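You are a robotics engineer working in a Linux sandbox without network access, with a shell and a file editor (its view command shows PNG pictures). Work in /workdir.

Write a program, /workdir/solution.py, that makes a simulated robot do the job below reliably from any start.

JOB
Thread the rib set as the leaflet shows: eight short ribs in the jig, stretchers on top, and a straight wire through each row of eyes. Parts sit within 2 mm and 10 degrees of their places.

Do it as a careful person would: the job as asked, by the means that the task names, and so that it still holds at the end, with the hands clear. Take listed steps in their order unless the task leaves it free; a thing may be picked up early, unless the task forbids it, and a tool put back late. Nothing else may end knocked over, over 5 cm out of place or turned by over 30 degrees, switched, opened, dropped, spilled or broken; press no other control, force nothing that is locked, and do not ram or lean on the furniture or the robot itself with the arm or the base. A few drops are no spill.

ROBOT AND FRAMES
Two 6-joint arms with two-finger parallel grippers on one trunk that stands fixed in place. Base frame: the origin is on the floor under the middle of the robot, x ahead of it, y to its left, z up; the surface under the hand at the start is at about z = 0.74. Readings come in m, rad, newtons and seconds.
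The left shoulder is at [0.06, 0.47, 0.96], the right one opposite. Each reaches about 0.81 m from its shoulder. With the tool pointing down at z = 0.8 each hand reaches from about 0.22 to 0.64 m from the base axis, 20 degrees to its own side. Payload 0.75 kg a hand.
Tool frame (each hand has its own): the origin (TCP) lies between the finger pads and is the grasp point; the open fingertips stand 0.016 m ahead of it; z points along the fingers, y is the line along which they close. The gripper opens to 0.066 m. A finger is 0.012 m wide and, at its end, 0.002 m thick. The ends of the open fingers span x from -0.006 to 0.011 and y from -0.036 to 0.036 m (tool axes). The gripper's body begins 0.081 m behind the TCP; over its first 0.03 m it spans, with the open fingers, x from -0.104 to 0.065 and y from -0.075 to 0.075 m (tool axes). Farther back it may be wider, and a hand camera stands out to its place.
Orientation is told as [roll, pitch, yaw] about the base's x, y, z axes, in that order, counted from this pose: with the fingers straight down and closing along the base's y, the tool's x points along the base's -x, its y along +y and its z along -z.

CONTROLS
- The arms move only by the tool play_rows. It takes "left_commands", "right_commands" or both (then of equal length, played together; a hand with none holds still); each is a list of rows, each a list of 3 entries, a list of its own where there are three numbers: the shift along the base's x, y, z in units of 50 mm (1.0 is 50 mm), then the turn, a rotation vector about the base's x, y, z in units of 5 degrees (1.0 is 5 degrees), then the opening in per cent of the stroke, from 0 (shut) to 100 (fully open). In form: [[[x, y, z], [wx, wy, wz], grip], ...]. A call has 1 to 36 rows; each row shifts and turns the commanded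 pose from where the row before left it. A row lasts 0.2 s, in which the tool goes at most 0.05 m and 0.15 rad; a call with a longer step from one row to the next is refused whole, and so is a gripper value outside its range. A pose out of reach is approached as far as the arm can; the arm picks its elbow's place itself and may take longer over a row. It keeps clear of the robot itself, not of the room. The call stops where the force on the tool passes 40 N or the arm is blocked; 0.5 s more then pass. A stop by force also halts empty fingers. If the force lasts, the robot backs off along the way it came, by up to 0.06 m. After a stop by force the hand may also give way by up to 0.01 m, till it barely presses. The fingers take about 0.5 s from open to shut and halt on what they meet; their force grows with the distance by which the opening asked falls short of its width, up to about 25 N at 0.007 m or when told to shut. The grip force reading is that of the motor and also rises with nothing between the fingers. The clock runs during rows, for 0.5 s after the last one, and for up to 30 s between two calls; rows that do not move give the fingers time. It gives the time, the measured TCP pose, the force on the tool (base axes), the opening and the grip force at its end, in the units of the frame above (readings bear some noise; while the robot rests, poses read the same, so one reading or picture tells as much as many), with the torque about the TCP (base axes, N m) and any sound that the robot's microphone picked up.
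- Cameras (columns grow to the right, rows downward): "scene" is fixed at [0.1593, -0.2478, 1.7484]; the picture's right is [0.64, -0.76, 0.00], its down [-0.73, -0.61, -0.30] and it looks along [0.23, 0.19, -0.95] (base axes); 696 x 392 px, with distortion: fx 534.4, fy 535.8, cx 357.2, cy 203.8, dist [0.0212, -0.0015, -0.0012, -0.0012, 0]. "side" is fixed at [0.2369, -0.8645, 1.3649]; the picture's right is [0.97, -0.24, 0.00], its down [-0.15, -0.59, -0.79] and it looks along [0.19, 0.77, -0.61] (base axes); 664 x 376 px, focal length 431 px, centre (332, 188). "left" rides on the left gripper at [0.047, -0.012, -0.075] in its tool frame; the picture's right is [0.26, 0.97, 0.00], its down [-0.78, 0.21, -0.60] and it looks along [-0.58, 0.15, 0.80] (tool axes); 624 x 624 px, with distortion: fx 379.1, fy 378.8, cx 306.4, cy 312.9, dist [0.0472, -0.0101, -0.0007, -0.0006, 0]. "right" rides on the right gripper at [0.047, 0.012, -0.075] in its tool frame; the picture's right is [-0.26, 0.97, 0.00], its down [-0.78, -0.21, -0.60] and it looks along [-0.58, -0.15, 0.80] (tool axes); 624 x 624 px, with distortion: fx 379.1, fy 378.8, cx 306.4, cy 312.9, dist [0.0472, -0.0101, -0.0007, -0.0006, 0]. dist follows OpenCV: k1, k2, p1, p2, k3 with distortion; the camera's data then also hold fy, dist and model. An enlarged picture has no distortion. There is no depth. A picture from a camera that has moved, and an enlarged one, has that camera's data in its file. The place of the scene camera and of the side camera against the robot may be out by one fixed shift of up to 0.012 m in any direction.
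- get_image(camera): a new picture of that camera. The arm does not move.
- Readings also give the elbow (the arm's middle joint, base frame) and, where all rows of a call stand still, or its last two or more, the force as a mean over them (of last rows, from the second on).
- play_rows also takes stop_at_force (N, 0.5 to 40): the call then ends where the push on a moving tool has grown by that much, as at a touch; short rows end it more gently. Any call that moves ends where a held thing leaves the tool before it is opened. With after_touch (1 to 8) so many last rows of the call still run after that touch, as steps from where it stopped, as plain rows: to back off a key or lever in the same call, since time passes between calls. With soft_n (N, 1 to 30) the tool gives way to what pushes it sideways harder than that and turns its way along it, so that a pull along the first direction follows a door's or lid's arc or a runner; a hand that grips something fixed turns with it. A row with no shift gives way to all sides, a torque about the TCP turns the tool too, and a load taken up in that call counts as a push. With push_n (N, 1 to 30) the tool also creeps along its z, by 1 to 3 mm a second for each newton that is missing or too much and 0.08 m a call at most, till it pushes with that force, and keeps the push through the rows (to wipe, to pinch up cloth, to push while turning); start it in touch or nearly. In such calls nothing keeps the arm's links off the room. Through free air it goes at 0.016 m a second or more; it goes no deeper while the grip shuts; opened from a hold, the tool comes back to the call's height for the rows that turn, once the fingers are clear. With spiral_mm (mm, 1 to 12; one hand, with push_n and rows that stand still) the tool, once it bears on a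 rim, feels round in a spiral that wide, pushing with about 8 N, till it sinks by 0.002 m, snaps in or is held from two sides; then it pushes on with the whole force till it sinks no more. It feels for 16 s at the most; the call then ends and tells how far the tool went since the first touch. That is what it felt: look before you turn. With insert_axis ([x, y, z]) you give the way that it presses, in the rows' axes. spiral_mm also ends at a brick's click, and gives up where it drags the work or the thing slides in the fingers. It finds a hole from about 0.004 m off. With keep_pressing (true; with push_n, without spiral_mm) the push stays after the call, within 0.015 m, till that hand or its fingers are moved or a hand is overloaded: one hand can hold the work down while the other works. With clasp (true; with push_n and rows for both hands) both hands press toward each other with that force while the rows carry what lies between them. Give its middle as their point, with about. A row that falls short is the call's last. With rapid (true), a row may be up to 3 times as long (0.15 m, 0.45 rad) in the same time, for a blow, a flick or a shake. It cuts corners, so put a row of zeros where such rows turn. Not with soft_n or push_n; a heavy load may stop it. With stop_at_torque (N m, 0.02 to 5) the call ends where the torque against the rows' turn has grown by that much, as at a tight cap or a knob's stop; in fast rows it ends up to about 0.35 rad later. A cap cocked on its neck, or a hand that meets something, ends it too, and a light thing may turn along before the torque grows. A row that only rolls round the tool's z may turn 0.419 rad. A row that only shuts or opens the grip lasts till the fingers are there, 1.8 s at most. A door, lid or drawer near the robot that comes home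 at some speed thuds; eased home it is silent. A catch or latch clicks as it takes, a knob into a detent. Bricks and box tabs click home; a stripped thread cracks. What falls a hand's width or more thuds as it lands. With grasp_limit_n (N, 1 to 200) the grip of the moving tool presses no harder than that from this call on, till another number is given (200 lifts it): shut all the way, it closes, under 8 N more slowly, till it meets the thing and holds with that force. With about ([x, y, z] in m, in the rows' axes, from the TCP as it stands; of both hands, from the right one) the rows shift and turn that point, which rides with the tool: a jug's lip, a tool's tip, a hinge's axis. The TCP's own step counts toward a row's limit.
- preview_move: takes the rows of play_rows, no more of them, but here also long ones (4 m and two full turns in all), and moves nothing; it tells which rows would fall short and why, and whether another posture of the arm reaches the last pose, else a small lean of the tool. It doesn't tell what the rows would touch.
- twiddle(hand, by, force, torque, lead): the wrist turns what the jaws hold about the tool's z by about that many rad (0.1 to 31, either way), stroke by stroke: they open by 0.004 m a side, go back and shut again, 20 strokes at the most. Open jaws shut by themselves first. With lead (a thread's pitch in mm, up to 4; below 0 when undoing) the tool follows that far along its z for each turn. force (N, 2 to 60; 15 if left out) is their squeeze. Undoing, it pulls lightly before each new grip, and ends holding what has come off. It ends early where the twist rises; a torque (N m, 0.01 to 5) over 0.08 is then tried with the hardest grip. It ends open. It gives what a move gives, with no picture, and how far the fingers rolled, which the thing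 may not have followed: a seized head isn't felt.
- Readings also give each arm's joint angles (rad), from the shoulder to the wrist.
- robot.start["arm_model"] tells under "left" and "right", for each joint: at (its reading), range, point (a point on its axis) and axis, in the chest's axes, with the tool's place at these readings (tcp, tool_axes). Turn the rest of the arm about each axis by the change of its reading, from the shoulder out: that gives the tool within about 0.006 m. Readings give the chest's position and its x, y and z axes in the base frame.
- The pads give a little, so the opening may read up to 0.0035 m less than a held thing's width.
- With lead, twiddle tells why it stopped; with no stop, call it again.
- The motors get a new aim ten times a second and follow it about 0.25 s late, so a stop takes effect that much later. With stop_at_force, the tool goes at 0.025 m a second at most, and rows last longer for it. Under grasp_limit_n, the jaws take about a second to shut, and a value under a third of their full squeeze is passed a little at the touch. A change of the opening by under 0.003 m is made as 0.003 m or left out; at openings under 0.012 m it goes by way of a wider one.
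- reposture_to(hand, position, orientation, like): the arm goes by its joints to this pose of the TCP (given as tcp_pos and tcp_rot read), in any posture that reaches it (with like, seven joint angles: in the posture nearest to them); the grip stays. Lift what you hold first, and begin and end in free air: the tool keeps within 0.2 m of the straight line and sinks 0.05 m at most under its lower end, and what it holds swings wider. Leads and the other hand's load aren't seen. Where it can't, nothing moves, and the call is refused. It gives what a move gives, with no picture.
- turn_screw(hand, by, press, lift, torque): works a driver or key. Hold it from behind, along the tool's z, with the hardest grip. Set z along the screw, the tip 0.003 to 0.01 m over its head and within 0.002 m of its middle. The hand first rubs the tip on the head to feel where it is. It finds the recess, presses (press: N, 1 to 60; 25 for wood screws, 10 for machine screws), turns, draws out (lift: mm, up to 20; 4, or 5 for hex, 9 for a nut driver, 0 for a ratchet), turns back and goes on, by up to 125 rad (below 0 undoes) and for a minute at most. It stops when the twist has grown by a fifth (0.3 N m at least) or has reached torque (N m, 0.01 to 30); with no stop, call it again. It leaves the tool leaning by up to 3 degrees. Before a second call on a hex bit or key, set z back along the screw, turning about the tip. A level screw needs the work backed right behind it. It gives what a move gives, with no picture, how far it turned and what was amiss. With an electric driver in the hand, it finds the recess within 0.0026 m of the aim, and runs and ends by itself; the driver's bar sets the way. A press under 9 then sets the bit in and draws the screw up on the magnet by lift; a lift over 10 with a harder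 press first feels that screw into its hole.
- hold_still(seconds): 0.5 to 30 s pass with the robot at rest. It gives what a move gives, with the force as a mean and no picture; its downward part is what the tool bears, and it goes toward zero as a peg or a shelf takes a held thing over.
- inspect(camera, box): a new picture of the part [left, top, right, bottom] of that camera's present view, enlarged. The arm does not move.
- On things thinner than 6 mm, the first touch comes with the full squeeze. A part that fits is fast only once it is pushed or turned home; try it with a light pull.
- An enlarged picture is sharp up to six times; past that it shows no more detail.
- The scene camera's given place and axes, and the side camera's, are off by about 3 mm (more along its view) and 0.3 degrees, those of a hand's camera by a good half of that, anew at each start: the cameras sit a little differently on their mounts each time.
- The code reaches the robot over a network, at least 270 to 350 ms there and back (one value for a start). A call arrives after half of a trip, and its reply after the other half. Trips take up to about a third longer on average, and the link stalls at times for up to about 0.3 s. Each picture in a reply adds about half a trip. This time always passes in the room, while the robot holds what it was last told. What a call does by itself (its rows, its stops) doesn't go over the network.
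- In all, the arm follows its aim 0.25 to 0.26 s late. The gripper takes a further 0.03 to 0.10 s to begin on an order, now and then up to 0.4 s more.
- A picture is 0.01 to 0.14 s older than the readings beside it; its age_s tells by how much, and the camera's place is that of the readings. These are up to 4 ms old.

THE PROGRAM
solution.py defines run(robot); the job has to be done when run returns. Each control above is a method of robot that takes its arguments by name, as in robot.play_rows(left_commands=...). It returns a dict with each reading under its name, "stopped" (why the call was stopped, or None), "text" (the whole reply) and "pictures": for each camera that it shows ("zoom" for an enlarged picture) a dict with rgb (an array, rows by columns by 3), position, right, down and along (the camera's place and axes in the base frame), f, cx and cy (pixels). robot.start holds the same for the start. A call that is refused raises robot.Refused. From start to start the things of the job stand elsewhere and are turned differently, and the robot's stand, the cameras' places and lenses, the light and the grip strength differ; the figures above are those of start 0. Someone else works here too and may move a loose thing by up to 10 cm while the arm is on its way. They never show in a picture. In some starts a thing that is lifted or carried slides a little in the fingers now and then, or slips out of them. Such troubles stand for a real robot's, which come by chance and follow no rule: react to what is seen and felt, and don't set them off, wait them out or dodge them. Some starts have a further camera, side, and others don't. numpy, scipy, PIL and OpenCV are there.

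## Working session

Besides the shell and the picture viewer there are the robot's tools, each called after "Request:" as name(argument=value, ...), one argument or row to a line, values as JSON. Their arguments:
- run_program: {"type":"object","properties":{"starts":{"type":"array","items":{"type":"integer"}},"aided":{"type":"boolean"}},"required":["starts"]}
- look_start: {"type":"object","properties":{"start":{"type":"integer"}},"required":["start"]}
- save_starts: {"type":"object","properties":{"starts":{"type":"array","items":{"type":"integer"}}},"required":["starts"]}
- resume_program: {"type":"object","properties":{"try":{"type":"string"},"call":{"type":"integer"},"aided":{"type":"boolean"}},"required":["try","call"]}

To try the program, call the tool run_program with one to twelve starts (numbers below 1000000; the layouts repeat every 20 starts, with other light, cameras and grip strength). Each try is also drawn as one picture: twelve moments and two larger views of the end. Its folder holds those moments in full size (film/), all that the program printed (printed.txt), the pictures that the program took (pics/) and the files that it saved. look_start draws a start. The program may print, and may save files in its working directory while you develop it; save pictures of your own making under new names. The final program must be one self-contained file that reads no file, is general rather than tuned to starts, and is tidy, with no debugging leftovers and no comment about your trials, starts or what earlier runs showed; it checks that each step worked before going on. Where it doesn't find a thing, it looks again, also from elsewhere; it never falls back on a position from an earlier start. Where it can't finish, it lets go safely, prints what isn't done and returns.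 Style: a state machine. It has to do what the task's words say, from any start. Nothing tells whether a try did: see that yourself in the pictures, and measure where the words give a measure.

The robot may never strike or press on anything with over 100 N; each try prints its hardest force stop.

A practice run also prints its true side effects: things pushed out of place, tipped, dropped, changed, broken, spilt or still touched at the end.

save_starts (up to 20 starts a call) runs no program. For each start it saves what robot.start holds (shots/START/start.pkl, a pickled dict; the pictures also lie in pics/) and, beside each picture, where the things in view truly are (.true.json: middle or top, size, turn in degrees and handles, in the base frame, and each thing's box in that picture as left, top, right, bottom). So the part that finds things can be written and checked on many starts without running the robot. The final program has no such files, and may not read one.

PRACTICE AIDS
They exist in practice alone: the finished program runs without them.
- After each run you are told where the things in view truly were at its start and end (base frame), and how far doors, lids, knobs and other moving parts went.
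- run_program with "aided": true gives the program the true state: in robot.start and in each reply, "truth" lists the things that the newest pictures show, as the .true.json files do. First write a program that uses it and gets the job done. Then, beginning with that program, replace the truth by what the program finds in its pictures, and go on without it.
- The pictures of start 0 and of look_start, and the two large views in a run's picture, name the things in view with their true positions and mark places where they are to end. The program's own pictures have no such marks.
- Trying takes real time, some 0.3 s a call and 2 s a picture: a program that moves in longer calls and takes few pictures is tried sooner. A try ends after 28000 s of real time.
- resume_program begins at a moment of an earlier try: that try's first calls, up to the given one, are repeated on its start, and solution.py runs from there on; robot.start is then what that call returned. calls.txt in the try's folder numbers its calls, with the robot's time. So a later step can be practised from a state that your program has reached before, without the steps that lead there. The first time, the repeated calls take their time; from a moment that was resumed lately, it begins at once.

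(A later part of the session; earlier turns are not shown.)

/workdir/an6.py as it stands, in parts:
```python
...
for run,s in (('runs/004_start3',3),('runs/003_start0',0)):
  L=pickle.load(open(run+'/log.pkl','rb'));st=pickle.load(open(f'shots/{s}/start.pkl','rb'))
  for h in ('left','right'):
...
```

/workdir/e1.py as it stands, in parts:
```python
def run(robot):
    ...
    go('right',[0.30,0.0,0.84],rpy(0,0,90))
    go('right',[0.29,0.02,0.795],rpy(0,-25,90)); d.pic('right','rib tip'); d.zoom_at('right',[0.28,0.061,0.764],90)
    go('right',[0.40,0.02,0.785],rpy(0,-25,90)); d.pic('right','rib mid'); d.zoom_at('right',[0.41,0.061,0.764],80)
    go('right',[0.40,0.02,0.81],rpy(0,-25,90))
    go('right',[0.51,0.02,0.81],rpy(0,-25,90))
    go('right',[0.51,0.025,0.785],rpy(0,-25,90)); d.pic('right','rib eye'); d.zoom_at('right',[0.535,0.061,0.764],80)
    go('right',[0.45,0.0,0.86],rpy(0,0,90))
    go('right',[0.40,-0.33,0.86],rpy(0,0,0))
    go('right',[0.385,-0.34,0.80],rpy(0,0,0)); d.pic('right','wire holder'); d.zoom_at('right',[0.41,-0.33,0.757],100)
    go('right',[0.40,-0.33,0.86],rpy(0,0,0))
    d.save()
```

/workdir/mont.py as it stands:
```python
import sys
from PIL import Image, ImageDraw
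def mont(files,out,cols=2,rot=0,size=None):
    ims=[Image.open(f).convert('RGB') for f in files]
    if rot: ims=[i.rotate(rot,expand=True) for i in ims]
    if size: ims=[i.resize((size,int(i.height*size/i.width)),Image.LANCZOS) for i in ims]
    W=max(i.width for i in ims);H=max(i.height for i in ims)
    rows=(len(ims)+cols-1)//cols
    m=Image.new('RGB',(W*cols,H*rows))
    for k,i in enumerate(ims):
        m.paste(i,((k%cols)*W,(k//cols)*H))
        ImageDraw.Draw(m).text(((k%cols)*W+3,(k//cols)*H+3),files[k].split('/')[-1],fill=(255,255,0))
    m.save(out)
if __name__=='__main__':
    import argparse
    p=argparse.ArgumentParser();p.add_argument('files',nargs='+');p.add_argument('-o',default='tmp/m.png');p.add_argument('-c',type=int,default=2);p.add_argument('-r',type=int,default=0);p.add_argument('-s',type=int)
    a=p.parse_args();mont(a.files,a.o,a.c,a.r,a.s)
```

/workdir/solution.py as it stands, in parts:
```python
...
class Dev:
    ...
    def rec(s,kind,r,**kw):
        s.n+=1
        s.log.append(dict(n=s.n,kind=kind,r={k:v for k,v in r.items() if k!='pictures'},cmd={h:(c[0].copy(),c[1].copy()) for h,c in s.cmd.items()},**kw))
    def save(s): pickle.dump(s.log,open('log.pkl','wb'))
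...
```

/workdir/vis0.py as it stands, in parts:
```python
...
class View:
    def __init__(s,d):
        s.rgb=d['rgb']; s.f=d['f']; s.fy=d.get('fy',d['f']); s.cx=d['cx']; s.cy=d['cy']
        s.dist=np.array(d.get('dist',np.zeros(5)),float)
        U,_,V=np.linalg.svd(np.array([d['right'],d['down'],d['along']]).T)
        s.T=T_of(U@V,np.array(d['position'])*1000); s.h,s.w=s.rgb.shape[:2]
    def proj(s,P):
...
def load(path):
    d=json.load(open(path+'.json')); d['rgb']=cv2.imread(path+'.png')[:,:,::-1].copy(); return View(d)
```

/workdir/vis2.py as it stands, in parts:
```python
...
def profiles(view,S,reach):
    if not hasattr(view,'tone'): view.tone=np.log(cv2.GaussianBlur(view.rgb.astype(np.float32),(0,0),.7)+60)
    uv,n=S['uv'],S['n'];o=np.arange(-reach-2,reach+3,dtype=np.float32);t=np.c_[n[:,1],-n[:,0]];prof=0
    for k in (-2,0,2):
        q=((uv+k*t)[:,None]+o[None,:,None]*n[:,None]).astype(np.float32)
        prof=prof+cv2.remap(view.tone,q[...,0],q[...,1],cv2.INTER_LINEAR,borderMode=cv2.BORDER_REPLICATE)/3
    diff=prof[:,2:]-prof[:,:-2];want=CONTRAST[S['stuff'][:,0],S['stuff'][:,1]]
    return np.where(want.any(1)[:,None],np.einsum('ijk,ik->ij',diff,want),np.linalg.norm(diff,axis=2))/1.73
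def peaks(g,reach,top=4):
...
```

View /workdir/tmp/m.png

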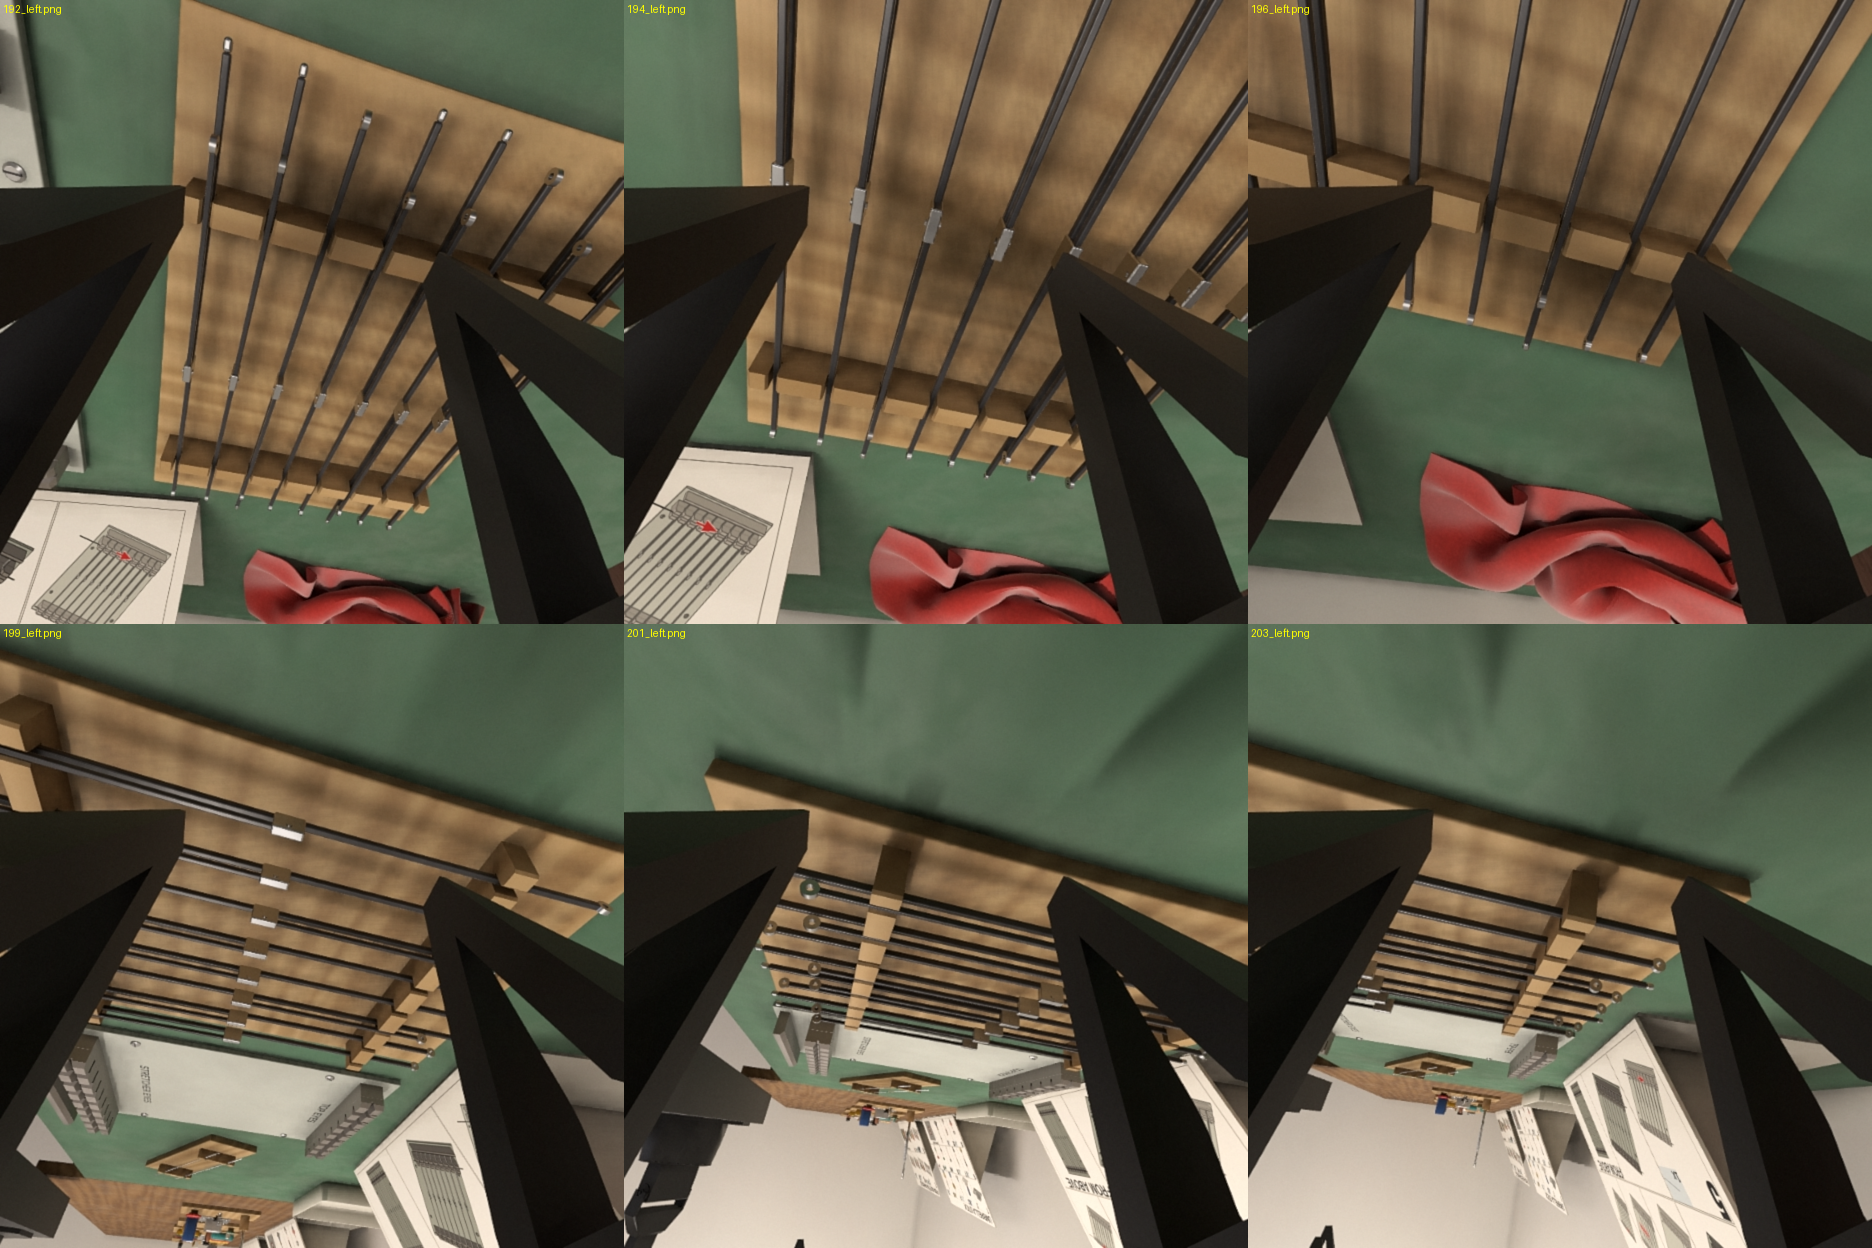

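```bash
mkdir -p /workdir/src && cd /workdir/src && cat > p1_shapes.py <<'EOF'
"""Threads the rib set: eight ribs into the jig, then a wire through each row of eyes.

Lengths are in mm and poses are 4 x 4 matrices.  The hand cameras fit edge models of the jig, the holders and the
parts; from these fits the program learns how far each arm's readings lie from the truth, and from its own moves how
far each arm trails its command.  The class Job at the end is the state machine.
"""
import functools
import itertools

import cv2
import numpy as np
from scipy.linalg import block_diag, cho_factor, cho_solve, eigh
from scipy.ndimage import gaussian_filter1d
from scipy.optimize import linear_sum_assignment
from scipy.spatial import ConvexHull
from scipy.spatial.transform import Rotation


# ---------------------------------------------------------------------------------------------------------- poses

def pose(rot=None, at=(0, 0, 0)):
    out = np.eye(4)
    if rot is not None:
        out[:3, :3] = rot
    out[:3, 3] = at
    return out


def shift(x=0, y=0, z=0):
    return pose(None, (x, y, z))


def spin(axis, rad):
    """The rotation about the axis 0, 1 or 2."""
    out, a, b = np.eye(3), (axis + 1) % 3, (axis + 2) % 3
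    out[a, a] = out[b, b] = np.cos(rad)
    out[b, a], out[a, b] = np.sin(rad), -np.sin(rad)
    return out


def turn(axis, degrees):
    return pose(spin("xyz".index(axis), np.radians(degrees)))


def inverse(t):
    return pose(t[:3, :3].T, -t[:3, :3].T @ t[:3, 3])


def apply(t, points):
    return np.asarray(points, float) @ t[:3, :3].T + t[:3, 3]


def rotvec(rot):
    return Rotation.from_matrix(rot).as_rotvec()


def from_twist(x):
    return pose(Rotation.from_rotvec(x[3:]).as_matrix(), x[:3])


def to_twist(t):
    return np.r_[t[:3, 3], rotvec(t[:3, :3])]


def adjoint(t):
    """Carries a small twist from a pose's own frame to the frame that it is given in."""
    out = block_diag(t[:3, :3], t[:3, :3])
    out[:3, 3:] = np.cross(t[:3, 3], t[:3, :3].T).T
    return out


def spread(mm, rad):
    """The covariance of a twist with these standard deviations."""
    return np.diag(np.r_[np.ones(3) * mm, np.ones(3) * rad] ** 2)


def carry(t, cov):
    return adjoint(t) @ cov @ adjoint(t).T


def heading(t):
    return np.degrees(np.arctan2(t[1, 0], t[0, 0]))


def on_table(t):
    """The nearest pose that stands flat on the table."""
    return shift(t[0, 3], t[1, 3], TABLE) @ turn("z", heading(t))


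# --------------------------------------------------------------------------------------------------------- shapes
# The jig and the holders have their origin on the table under their middle, and x along the parts that they hold.
# A rib has its origin on the rod's axis at the joint, x toward the top eye and z toward the stretcher.

TABLE = 740.5
JIG_SLOTS = (3.5 - np.arange(8)) * 22.0         # from the left to the right
RACK_SLOTS = (3.5 - np.arange(8)) * 24.0
WIRE_SLOTS = (18.0, -18.0)
JIG_SEAT, RACK_SEAT, WIRE_SEAT = 21.45, 20.7, 17.9
COMBS = ((135.0, 26.46), (-115.0, 32.0))        # x and top of the comb for the top eyes and for the stretcher eyes
COMB_END, GROOVE_DEPTH = 96.0, 5.75
RIB_TIP, RIB_EYE, STRETCHER_EYE, STRETCHER_HEIGHT = -144.8, 135.0, -115.3, 5.45
WIRE_END, WIRE_RADIUS = 110.0, 0.6
PAD_MIDDLE, FINGER_END = 3.5, 16.7              # along the tool's x and z

NOTHING, PLATE, COMB, FINGER, WOOD, ROD, METAL, WIRE, MASK = range(9)


class Shape:
    """A set of convex solids, each given by its corners and its stuff."""

    def __init__(self, solids):
        self.solids, edges = [], []
        for corners, stuff in solids:
            corners = np.asarray(corners, float)
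            planes = ConvexHull(corners).equations
            planes = planes[np.unique(np.round(planes, 4) + 0.0, axis=0, return_index=True)[1]]
            touching = np.abs(corners @ planes[:, :3].T + planes[:, 3]) < 1e-4
            for a, b in itertools.combinations(range(len(planes)), 2):
                both = corners[touching[:, a] & touching[:, b]]
                if len(both) > 1:
                    along = both @ np.cross(planes[a, :3], planes[b, :3])
                    edges.append((both[along.argmin()], both[along.argmax()]))
            self.solids.append((corners, planes, stuff))
        self.edges = np.array(edges)


def block(x0, x1, y0, y1, z0, z1, lead=0, cut=(0, 0, 0, 0)):
    """The corners of a box whose four sides are cut back by `cut` over the top `lead` of its height."""
    layers = [(z0, (0, 0, 0, 0)), (z1, cut)] + [(z1 - lead, (0, 0, 0, 0))] * (lead > 0)
    return [(x, y, z) for z, (a, b, c, d) in layers for x in (x0 + a, x1 - b) for y in (y0 + c, y1 - d)]


def rod(x0, x1, z, half_width, half_height):
    angles = (np.arange(8) + 0.5) * np.pi / 4
    return [(x, 1.082 * half_width * np.cos(a), z + 1.082 * half_height * np.sin(a)) for x in (x0, x1) for a in angles]


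def eye(x, z):
    return [(x + 3.22 * np.cos(a), y, z + 3.22 * np.sin(a)) for y in (-1.17, 1.17) for a in np.arange(12) * np.pi / 6]


def teeth(slots, half_slot, half_length):
    """The stretches of a rail that its slots leave standing."""
    slots = np.sort(slots)
    return list(zip(np.r_[-half_length, slots + half_slot], np.r_[slots - half_slot, half_length]))


def jig_shape():
    solids = [(block(-159.8, 159.8, -104.9, 104.9, 0, 5.4), PLATE),
              (block(-154, -145.25, -COMB_END, COMB_END, 5.4, 26.46, 4, (0, 3, 0, 0)), COMB)]
    for x, top in COMBS:
        solids.append((block(x - 11, x + 11, -COMB_END, COMB_END, 5.4, 17.5), COMB))
        for a, b in teeth(JIG_SLOTS, 1.79, COMB_END):
            solids += [(block(x - 11, x - 0.87, a, b, 17.5, top, 4, (0, 2.2, 2.47, 2.47)), COMB),
                       (block(x + 0.87, x + 11, a, b, 17.5, top, 4, (2.2, 0, 2.47, 2.47)), COMB),
                       (block(x - 0.87, x + 0.87, a, b, 17.5, top - GROOVE_DEPTH), COMB)]
        solids += [(block(x - 11, x - 5, y - 1.79, y + 1.79, 17.5, 19.9), COMB) for y in JIG_SLOTS]
    solids += [(block(138.47, 146, y - 1.79, y + 1.79, 17.5, 26.46, 4, (3, 0, 0, 0)), COMB) for y in JIG_SLOTS]
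    return Shape(solids)


def rack_shape():
    solids = [(block(-150, 150, -102.5, 102.5, 0, 7.6), WOOD)]
    for x in (-90.2, 90.2):
        solids.append((block(x - 5.1, x + 5.1, -93.4, 93.4, 7.6, 19.2), WOOD))
        solids += [(block(x - 5.1, x + 5.1, a, b, 19.2, 28), WOOD) for a, b in teeth(RACK_SLOTS, 2.5, 93.4)]
    return Shape(solids)


def wire_rack_shape():
    solids = [(block(-115, 115, -37.5, 37.5, 0, 7.6), WOOD)]
    for x in (-70, 70):
        solids.append((block(x - 4, x + 4, -28, 28, 7.6, 17.2), WOOD))
        solids += [(block(x - 4, x + 4, a, b, 17.2, 19.7, 1.3, (0, 0, 1.1, 1.1)), WOOD)
                   for a, b in teeth(WIRE_SLOTS, 1, 28)]
    return Shape(solids)


def finger_solids(width, stuff, margin=0.0):
    outline = [(x, y, FINGER_END + margin) for x in (-1.42 - margin, 8.52 + margin) for y in (-margin, 1.74 + margin)]
    outline += [(x, y, -28.3) for x in (-17.4 - margin, 17.25 + margin) for y in (4.6 - margin, 21.9 + margin)]
    return [([(x, side * (width / 2 + y), z) for x, y, z in outline], stuff) for side in (-1, 1)]


def knuckle_solids(width):
    outline = ((17, -26), (23.5, -38), (26.5, -48), (26.5, -70), (-28, -70), (-17, -26))
    return [([(x, side * (width / 2 + y), z) for x, z in outline for y in ((16 - z) * 0.085, 34)], MASK)
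            for side in (-1, 1)]


@functools.lru_cache(None)
def hand_mask(width):
    return Shape(finger_solids(width, MASK, 0.7) + knuckle_solids(width))


RIB = Shape([(rod(-141, 132.1, 0, 1.43, 1.64), ROD), (rod(-112.4, -5.85, STRETCHER_HEIGHT, 1.19, 1.3), ROD),
             (eye(RIB_EYE, 0), METAL), (eye(STRETCHER_EYE, STRETCHER_HEIGHT), METAL),
             (rod(RIB_TIP, -141, 0, 1.43, 1.43), METAL), (block(-5.85, 5.63, -1.64, 1.64, -1.85, 7.63), METAL)])
RIB_MASK = Shape([(block(RIB_TIP, 138.3, -1.9, 1.9, -2, 3.3), MASK), (block(-119, 6, -1.9, 1.9, 2, 8.8), MASK)])
WIRE_MASK = Shape([(block(-WIRE_END, WIRE_END, -1, 1, -0.7, 0.9), MASK)])
EOF
cat > p2_vision.py <<'EOF'


# --------------------------------------------------------------------------------------------------------- vision

class View:
    """A picture with its camera.  `hidden` lists the shapes, with their poses to the camera, that cover parts of it."""

    def __init__(self, picture, place=None, hidden=()):
        self.rgb = np.asarray(picture["rgb"])
        self.height, self.width = self.rgb.shape[:2]
        self.f = np.array([picture["f"], picture.get("fy") or picture["f"]], float)
        self.centre = np.array([picture["cx"], picture["cy"]], float)
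        self.dist = np.zeros(5) if picture.get("dist") is None else np.array(picture["dist"], float)
        self.place = self.stated_place(picture) if place is None else place
        self.hidden = list(hidden)
        self.tone = np.log(cv2.GaussianBlur(self.rgb.astype(np.float32), (0, 0), 0.7) + 60)
        self.arm = self.joints = None

    @staticmethod
    def stated_place(picture):
        axes = np.array([picture["right"], picture["down"], picture["along"]], float).T
        return pose(Rotation.from_matrix(axes).as_matrix(), np.array(picture["position"]) * 1000)

    def project(self, points):
        x, y = np.moveaxis(points[..., :2] / np.maximum(points[..., 2:], 1e-3), -1, 0)
        r = np.minimum(x * x + y * y, 2.5)
        k1, k2, p1, p2, k3 = self.dist
        x, y, gain = np.clip(x, -5, 5), np.clip(y, -5, 5), 1 + r * (k1 + r * (k2 + r * k3))
        bent = [x * gain + 2 * p1 * x * y + p2 * (r + 2 * x * x), y * gain + p1 * (r + 2 * y * y) + 2 * p2 * x * y]
        return np.stack(bent, -1) * self.f + self.centre

    def inside(self, pixels, margin=3):
        return ((pixels > margin) & (pixels < (self.width - 1 - margin, self.height - 1 - margin))).all(-1)

    def shows(self, points, others=()):
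        """Which of the points, given to the camera, are in the picture and not covered."""
        points = np.reshape(points, (-1, 3))
        depth = cast(self.hidden + list(others), points / np.maximum(points[:, 2:], 1e-3))[0]
        return (points[:, 2] > 15) & self.inside(self.project(points)) & (depth > points[:, 2] - 0.3)

    def motion(self, points, normals):
        """How far each point moves along its normal in the picture for a twist in the camera's frame."""
        pull = np.c_[normals, -(normals * points[:, :2]).sum(1) / points[:, 2]] * (self.f[0] / points[:, 2:])
        return np.c_[pull, np.cross(points, pull)]

    def across(self, pixels, normals, reach):
        """The tones along each normal, from -reach to reach pixels."""
        offsets, along = np.arange(-reach, reach + 1), normals[:, ::-1] * (1, -1)
        return sum(sample(self.tone, (pixels + k * along)[:, None] + offsets[:, None] * normals[:, None])
                   for k in (-2, 0, 2)) / 3


def sample(image, pixels):
    pixels = pixels.astype(np.float32)
    return cv2.remap(image, pixels[..., 0], pixels[..., 1], cv2.INTER_LINEAR, borderMode=cv2.BORDER_REPLICATE)


def cast(scene, rays):
    """The depth, normal and stuff of the first solid that each ray (x, y, 1) meets."""
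    depth, normal, stuff = np.full(len(rays), np.inf), np.zeros((len(rays), 3)), np.zeros(len(rays), int)
    for shape, place in scene:
        origin, local = inverse(place)[:3, 3], rays @ place[:3, :3]
        for corners, planes, what in shape.solids:
            seen = apply(place, corners)
            near = np.arange(len(rays) if seen[:, 2].max() > 1 else 0)
            if seen[:, 2].min() > 1:
                flat = seen[:, :2] / seen[:, 2:]
                (x0, y0), (x1, y1) = flat.min(0), flat.max(0)
                near = np.flatnonzero((rays[:, 0] >= x0) & (rays[:, 0] <= x1) & (rays[:, 1] >= y0) & (rays[:, 1] <= y1))
            if len(near):
                slope = local[near] @ planes[:, :3].T
                slope[slope == 0] = 1e-12
                meet = -(planes[:, :3] @ origin + planes[:, 3]) / slope
                entries = np.where(slope < 0, meet, -np.inf)
                entry = entries.max(1)
                hit = (entry < np.where(slope > 0, meet, np.inf).min(1)) & (entry > 0) & (entry < depth[near])
                near = near[hit]
                depth[near], normal[near], stuff[near] = entry[hit], planes[entries[hit].argmax(1), :3], what
    return depth, normal, stuff


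def edge_tables():
    """For each pair of stuffs: the change of tone across their edge where it is known, and whether to use the edge."""
    change, usable = np.zeros((9, 9, 3)), np.ones((9, 9), bool)
    lighter, warmer = np.ones(3) / 3 ** 0.5, np.array([2, -1, -1]) / 6 ** 0.5
    for dark in (ROD, FINGER):
        change[dark], change[:, dark] = lighter, -lighter
    change[NOTHING, WOOD], change[WOOD, NOTHING] = warmer, -warmer
    usable[MASK] = usable[:, MASK] = False
    for smooth in (FINGER, ROD, METAL):
        usable[smooth, smooth] = False
    return change, usable


TONE_CHANGE, USABLE = edge_tables()


class Edges:
    """Points on those edges of a shape that a view should show."""

    def __init__(self, view, shape, place, others, gap=7):
        self.view = view
        a, b = apply(place, shape.edges[:, 0]), apply(place, shape.edges[:, 1])
        low, high = np.zeros(len(a)), np.ones(len(a))
        (left, top), (right, bottom) = -view.centre / view.f, ((view.width, view.height) - view.centre) / view.f
        for plane in ((0, 0, 1, -15), (1, 0, -left, 0), (-1, 0, right, 0), (0, 1, -top, 0), (0, -1, bottom, 0)):
            da, db = a @ plane[:3] + plane[3], b @ plane[:3] + plane[3]
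            cross = da / np.where(da == db, 1e-9, da - db)
            low, high = np.where(da < 0, np.maximum(low, cross), low), np.where(db < 0, np.minimum(high, cross), high)
            high[(da < 0) & (db < 0)] = -1
        a, b = (a + (b - a) * low[:, None])[high > low], (a + (b - a) * high[:, None])[high > low]
        span = (b[:, :2] / b[:, 2:] - a[:, :2] / a[:, 2:]) * view.f[0]
        length = np.linalg.norm(span, axis=1)
        count = np.where(length > 4, np.maximum(1, length // gap), 0).astype(int)
        i = np.repeat(np.arange(len(a)), count)
        part = (np.arange(len(i)) - np.repeat(np.cumsum(count) - count, count) + 0.5) / count[i]
        part = part * a[i, 2] / (part * a[i, 2] + (1 - part) * b[i, 2])
        points, normals = a[i] + (b - a)[i] * part[:, None], span[i, ::-1] * (-1, 1) / length[i, None]
        aside = np.c_[normals, np.zeros(len(i))] / view.f[0]
        rays = np.concatenate([points / points[:, 2:] + aside * step for step in (-1.5, -0.02, 0.02, 1.5)])
        depth, face, stuff = cast([(shape, place), *others, *view.hidden], rays)
        depth, face, stuff = depth.reshape(4, -1), face.reshape(4, -1, 3), stuff.reshape(4, -1)
        same = (stuff[:-1] == stuff[1:]) & ((np.abs(face[:-1] - face[1:]).sum(2) < 0.3) | ~USABLE[stuff, stuff][1:])
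        keep = (np.abs(depth[1:3].min(0) - points[:, 2]) < 0.5) & same[0] & ~same[1] & same[2]
        keep &= USABLE[stuff[1], stuff[2]] & view.inside(view.project(points))
        self.points, self.normals = apply(inverse(place), points[keep]), normals[keep]
        self.pixels, self.stuff = view.project(points[keep]), stuff[1:3, keep]

    def __len__(self):
        return len(self.points)

    def strength(self, reach):
        """How much of an edge of the right kind there is at each offset from -reach - 1 to reach + 1."""
        tones = self.view.across(self.pixels, self.normals, reach + 2)
        step, wanted = tones[:, 2:] - tones[:, :-2], TONE_CHANGE[self.stuff[0], self.stuff[1]]
        signed = np.einsum("ijk,ik->ij", step, wanted)
        return np.where(wanted.any(1)[:, None], signed, np.linalg.norm(step, axis=2)) / 1.73


def summits(strength):
    middle = strength[:, 1:-1]
    return np.where((middle > strength[:, :-2]) & (middle >= strength[:, 2:]), middle, 0)


def candidates(strength, reach):
    """The offsets of the four strongest peaks on each line, and how much each can be trusted."""
    peaks, rows = summits(strength), np.arange(len(strength))[:, None]
    order = np.argsort(-peaks, 1)[:, :4]
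    a, b, c = (strength[rows, order + k] for k in range(3))
    fine = np.clip(0.5 * (a - c) / np.minimum(a - 2 * b + c, -1e-6), -0.5, 0.5)
    return order - reach + fine, np.clip((peaks[rows, order] - 0.012) / 0.04, 0, 1)


def search(strength, motion, reach, rng):
    """The unit-normal step that lays the points on the strongest peaks, by a cross-entropy search."""
    chosen = rng.permutation(len(motion))[:400]
    score = np.sqrt(np.clip((summits(strength[chosen]) - 0.012) / 0.12, 0, 1)).astype(np.float32)
    motion, offsets = motion[chosen].astype(np.float32), np.arange(2 * reach + 1)
    pool = rng.normal(size=(2500, 6)) * 1.3
    for blur in np.geomspace(max(reach / 6, 1.5), 1.2, 7):
        soft = (score[:, None] * np.exp(-0.5 * ((offsets[:, None] - offsets) / blur) ** 2).astype(np.float32)).max(2)
        soft -= 0.7 * soft.mean(1, keepdims=True)
        soft[:, [0, -1]] = 0
        at = np.clip(np.rint(pool.astype(np.float32) @ motion.T).astype(int) + reach, 0, 2 * reach)
        value = soft.ravel()[at + np.arange(len(soft)) * len(offsets)].mean(1) - 0.002 * (pool ** 2).sum(1)
        best = pool[np.argsort(-value)[:40]]
        step = np.linalg.cholesky(np.linalg.inv(motion.T @ motion / len(motion) / (0.45 * blur) ** 2 + 4 * np.eye(6)))
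        pool = np.r_[best, np.repeat(best, 20, 0) + rng.normal(size=(800, 6)) @ step.T]
    return best[0]


class Fit:
    """Fits a shape to one or more views, from a guess of its pose with a covariance in the shape's own frame.

    `sights` pairs each view with the pose of the guess's frame to its camera.  `share` is the part of the expected
    edges that was found, and `weakest` that part among the edges that fix the worst-supported direction.
    """

    def __init__(self, shape, sights, guess, cov, others=(), kind=Edges):
        self.shape, self.sights, self.others, self.kind = shape, sights, others, kind
        self.pose, self.info, self.count, self.share, self.weakest = guess, np.zeros((6, 6)), 0, 0.0, 0.0
        rng, prior = np.random.default_rng(0), np.linalg.inv(cov)
        for scale in (1, 0.3):
            marks, root = self.marks(), np.linalg.cholesky(cov) * scale
            if not marks:
                return
            motion = self.motion(marks) @ root
            reach = int(min(70, 3.2 * np.percentile(np.linalg.norm(motion, axis=1), 85)))
            if reach > 3:
                strength = np.concatenate([part.strength(reach + 2) for part, _ in marks])
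                self.pose = self.pose @ from_twist(root @ search(strength, motion, reach + 2, rng))
        for reach in (5, 3):
            marks = self.marks()
            if not marks:
                return
            offsets, trust = candidates(np.concatenate([part.strength(reach) for part, _ in marks]), reach)
            for width in np.maximum(np.array([0.6, 0.45, 0.33, 0.25, 0.2]) * reach, 1):
                miss = offsets - self.moved(marks)[:, None]
                weight = trust / (1 + (miss / width) ** 2) ** 2
                miss, weight = miss[np.arange(len(miss)), weight.argmax(1)], weight.max(1)
                motion = self.motion(marks)
                self.info = 0.3 * motion.T @ (motion * weight[:, None])
                pull = 0.3 * motion.T @ (weight * miss) - prior @ to_twist(inverse(guess) @ self.pose)
                self.pose = self.pose @ from_twist(np.linalg.solve(self.info + prior, pull))
        self.count, self.share, self.weights, self.found = len(weight), weight.mean(), weight, marks
        self.weakest = eigh(self.info + prior, 0.3 * motion.T @ motion + prior, eigvals_only=True)[0]
        self.cov = np.linalg.inv(self.info + prior)

    def marks(self):
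        marks = [(self.kind(view, self.shape, frame @ self.pose, [(s, frame @ t) for s, t in self.others]), frame)
                 for view, frame in self.sights]
        return [(part, frame) for part, frame in marks if len(part) > 3]

    def motion(self, marks):
        return np.concatenate([part.view.motion(apply(frame @ self.pose, part.points), part.normals)
                               @ adjoint(frame @ self.pose) for part, frame in marks])

    def moved(self, marks):
        return np.concatenate([((part.view.project(apply(frame @ self.pose, part.points)) - part.pixels)
                                * part.normals).sum(1) for part, frame in marks])


class ColourMap:
    """The table from above, as several views show it: how much each cell looks like table, wood or bare metal."""

    CELL, CORNER, SIZE = 4.0, np.array([130.0, -680.0]), (160, 330)
    TINTS = {"table": (0.0, 0.0), "wood": (0.62, -0.2), "metal": (0.33, 0.24)}      # red and blue, against the table

    def __init__(self, views):
        cells = self.CORNER + self.CELL * np.stack(np.indices(self.SIZE), -1)
        ground = np.dstack([cells, np.full(self.SIZE, TABLE + 7)])
        self.votes = {name: np.zeros(self.SIZE, np.float32) for name in self.TINTS}
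        total = np.full(self.SIZE, 0.3, np.float32)
        for view in views:
            points = apply(inverse(view.place), ground)
            colour = np.log(sample(cv2.blur(view.rgb, (3, 3)), view.project(points)) + 4.0)
            tint, light = colour[..., [0, 2]] - colour[..., [1]], colour[..., 1]
            seen = view.shows(points).reshape(self.SIZE)
            green = seen & (tint[..., 0] < -0.18) & (tint[..., 1] < -0.08) & (light > 3.8)
            if green.sum() < 200:
                continue
            tint, light = tint - np.median(tint[green], 0), light - np.median(light[green])
            away = np.stack([np.linalg.norm(tint - centre, axis=-1) for centre in self.TINTS.values()])
            seen &= (away.min(0) < 0.25) & (light > np.where(away.argmin(0) == 2, -0.1, -0.6))
            for k, name in enumerate(self.TINTS):
                self.votes[name] += seen & (away.argmin(0) == k)
            total += seen
        for name in self.TINTS:
            self.votes[name] /= total

    def find(self, tint, half_length, half_width):
        """The best place for a board of this tint and size with table around it, and its score up to 1."""
        radius = int((np.hypot(half_length, half_width) + 30) / self.CELL)
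        grid = self.CELL * (np.stack(np.indices((2 * radius + 1,) * 2), -1) - radius)
        inner = 2 * self.votes[tint] - sum(self.votes.values())
        outer = self.votes["table"] - self.votes[tint]
        best = (-1, None)
        for angle in np.arange(-90, 90, 2.5):
            beyond = (np.abs(grid @ turn("z", angle)[:2, :2]) - (half_length, half_width)).max(-1)
            score = sum(0.5 * cv2.filter2D(votes, -1, (part / part.sum()).astype(np.float32), borderType=0)
                        for votes, part in ((inner, beyond < -2), (outer, (beyond > 2) & (beyond < 26))))
            if score.max() > best[0]:
                x, y = self.CORNER + self.CELL * np.array(np.unravel_index(score.argmax(), self.SIZE))
                best = (float(score.max()), shift(x, y, TABLE) @ turn("z", angle))
        return best
EOF
cd /workdir; cat > build.sh <<'EOF'
#!/bin/bash
cd /workdir
cat src/p[0-9]_*.py > src/main.py
if [ "$1" = final ]; then cp src/main.py solution.py; else cat src/main.py src/harness.py $1 > solution.py; fi
python3 -m py_compile solution.py
EOF
chmod +x build.sh; cat src/p[0-9]_*.py > src/main.py
cat > t1.py <<'EOF'
import sys;sys.path.insert(0,'src')
from main import *
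import pickle,json,time
def truth(s):
    d={}
    for c in ('scene','left','right','side'):
        try: L=json.load(open(f'shots/{s}/pics/000_{c}.true.json'))['things']
        except: continue
        for t in L: d[t['name']]=t
    return d
for s in range(20):
    st=pickle.load(open(f'shots/{s}/start.pkl','rb'));tr=truth(s);t0=time.time()
    cm=ColourMap([View(p) for p in st['pictures'].values()]);out=''
    for name,tint,a,b,off in (('threading jig','metal',160,105,90),('long rib holder','wood',150,102.5,90),('wire holder','wood',115,37.5,0)):
        sc,T=cm.find(tint,a,b);t=tr[name]
        out+=' | %.2f %4.0f %4.0f %5.1f'%(sc,T[0,3]-t['centre'][0]*1000,T[1,3]-t['centre'][1]*1000,(heading(T)-t['yaw']-off+90)%180-90)
    print(s,len(st['pictures']),out,round(time.time()-t0,1))
    if s in (0,2,8,13):
        im=(np.dstack([cm.votes['wood'],cm.votes['table'],cm.votes['metal']])*255).astype('uint8')[::-1,::-1,::-1]
        cv2.imwrite(f'tmp/cm{s}.png',cv2.resize(im,None,fx=2,fy=2,interpolation=0))
EOF
python3 t1.py; python3 mont.py tmp/cm{0,2,8,13}.png -o tmp/m.png
```

```text
0 4  | 0.76    8   -5   0.0 | 0.80    4   -1   0.0 | 0.78    6   -1   0.0 1.3
1 4  | 0.69   -4   -5  -2.5 | 0.76    4   -5   0.0 | 0.71   -5   -6   1.5 1.3
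2 4  | 0.79    4    9   0.0 | 0.81    4    5   0.0 | 0.70    1    9   2.0 1.3
3 4  | 0.74    4    1   0.0 | 0.75    4    1   0.0 | 0.74    7    0   1.5 1.2
4 4  | 0.71    4   -7   0.0 | 0.77   12   -7   0.0 | 0.77    3   -6   1.0 1.2
5 4  | 0.80   -2  -11   0.0 | 0.70   -3   -5  -2.0 | 0.77    2  -12  -1.5 1.2
6 4  | 0.78   -2    3   0.0 | 0.79   -6   -5   0.0 | 0.76   -5    9  -0.5 1.2
7 4  | 0.76   -2  -11   0.0 | 0.83   -2  -15   0.0 | 0.59   -3   14  -0.5 1.2
8 4  | 0.79    3   10  -0.5 | 0.82   -2    9   0.0 | 0.81    3   14   0.5 1.2
9 4  | 0.79   -8   -9   0.0 | 0.78   -8   -9   0.0 | 0.74   -9  -11  -1.5 1.2
10 4  | 0.73    2   -5   2.5 | 0.80    6   -9   0.0 | 0.68    8    0   1.0 1.2Traceback (most recent call last):
  File "/workdir/t1.py", line 15, in <module>
    sc,T=cm.find(tint,a,b);t=tr[name]
                             ~~^^^^^^
KeyError: 'wire holder'
Traceback (most recent call last):
  File "/workdir/mont.py", line 17, in <module>
    a=p.parse_args();mont(a.files,a.o,a.c,a.r,a.s)
                     ~~~~^^^^^^^^^^^^^^^^^^^^^^^^^
  File "/workdir/mont.py", line 4, in mont
    ims=[Image.open(f).convert('RGB') for f in files]
         ~~~~~~~~~~^^^
FileNotFoundError: [Errno 2] No such file or directory: 'tmp/cm13.png'
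```

View /workdir/tmp/m.png

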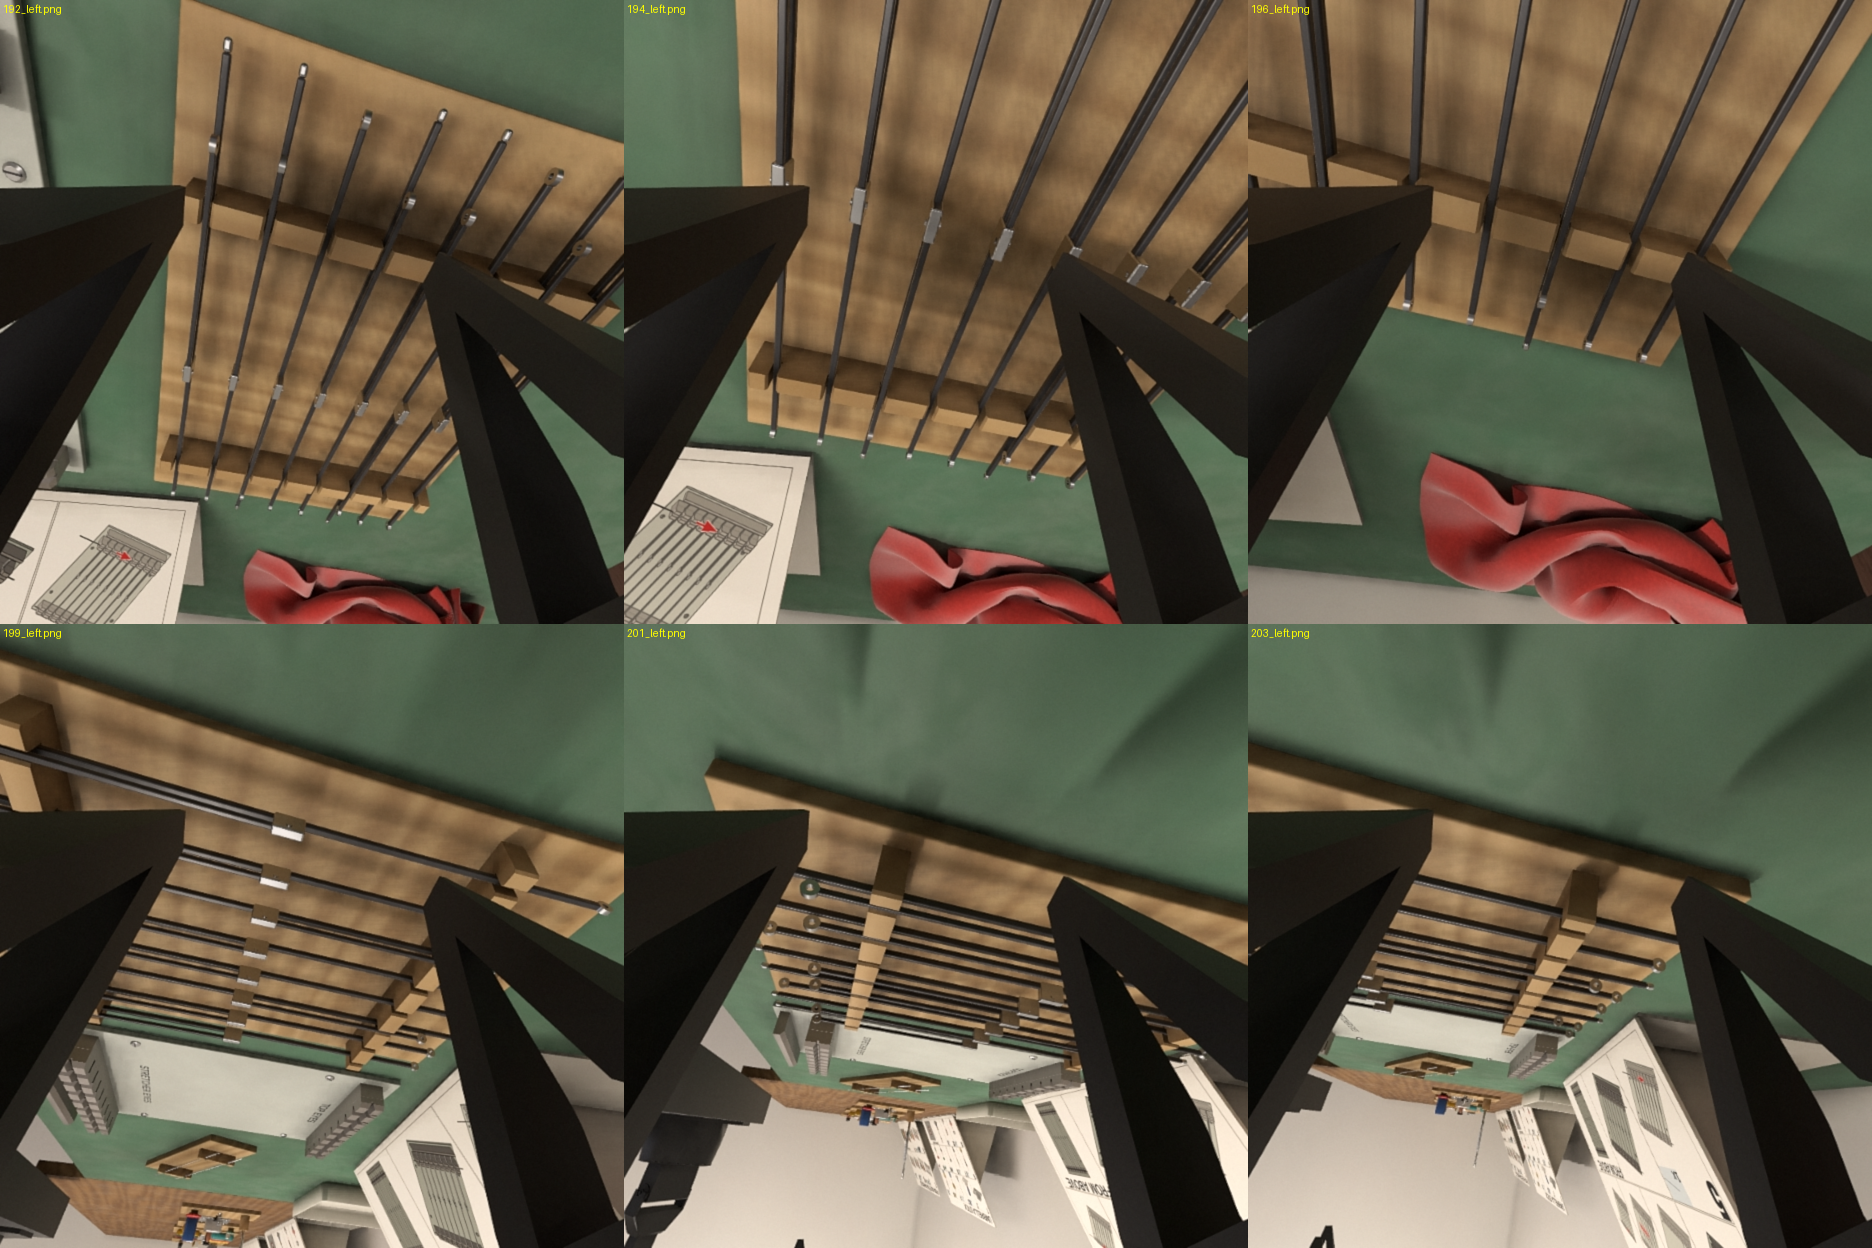

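```bash
cd /workdir; sed -i "s/t=tr\[name\]/t=tr.get(name,dict(centre=[0,0],yaw=0))/; s/for s in range(20)/for s in range(11,20)/; s/(0,2,8,13)/(11,12,13)/" t1.py; python3 t1.py; python3 mont.py tmp/cm{0,11,8,13}.png shots/11/pics/000_{scene,right}.png -o tmp/m1.png
```

```text
11 4  | 0.69   -2    5   0.0 | 0.80    2    9  -2.5 | 0.74  462 -352  70.0 1.2
12 4  | 0.78  -12   -1   0.0 | 0.77  -11   -4  -2.0 | 0.64  -11    2   1.0 1.1
13 4  | 0.74    0   11   0.0 | 0.74    2    7   1.0 | 0.81    5   12   0.0 1.1
14 4  | 0.78  -12   -1   0.0 | 0.78   -8   -1   0.0 | 0.62  -15    2   2.5 1.1
15 4  | 0.77   -6   -1   0.0 | 0.66   -2   -1   0.0 | 0.63   -2   -3  -0.5 1.2
16 4  | 0.78   -4   -5   0.0 | 0.83   -4   -5   0.0 | 0.77   -3   -1   1.0 1.2
17 4  | 0.75   -4    3   0.0 | 0.77   -4    3   0.0 | 0.75   -3    1   0.0 1.2
18 4  | 0.74   -8   -3   0.0 | 0.79   -8   -2   1.5 | 0.69   -5   -4  -2.0 1.1
19 4  | 0.77    2    5   0.0 | 0.86   10    5   0.0 | 0.74    6    7   1.0 1.2
```

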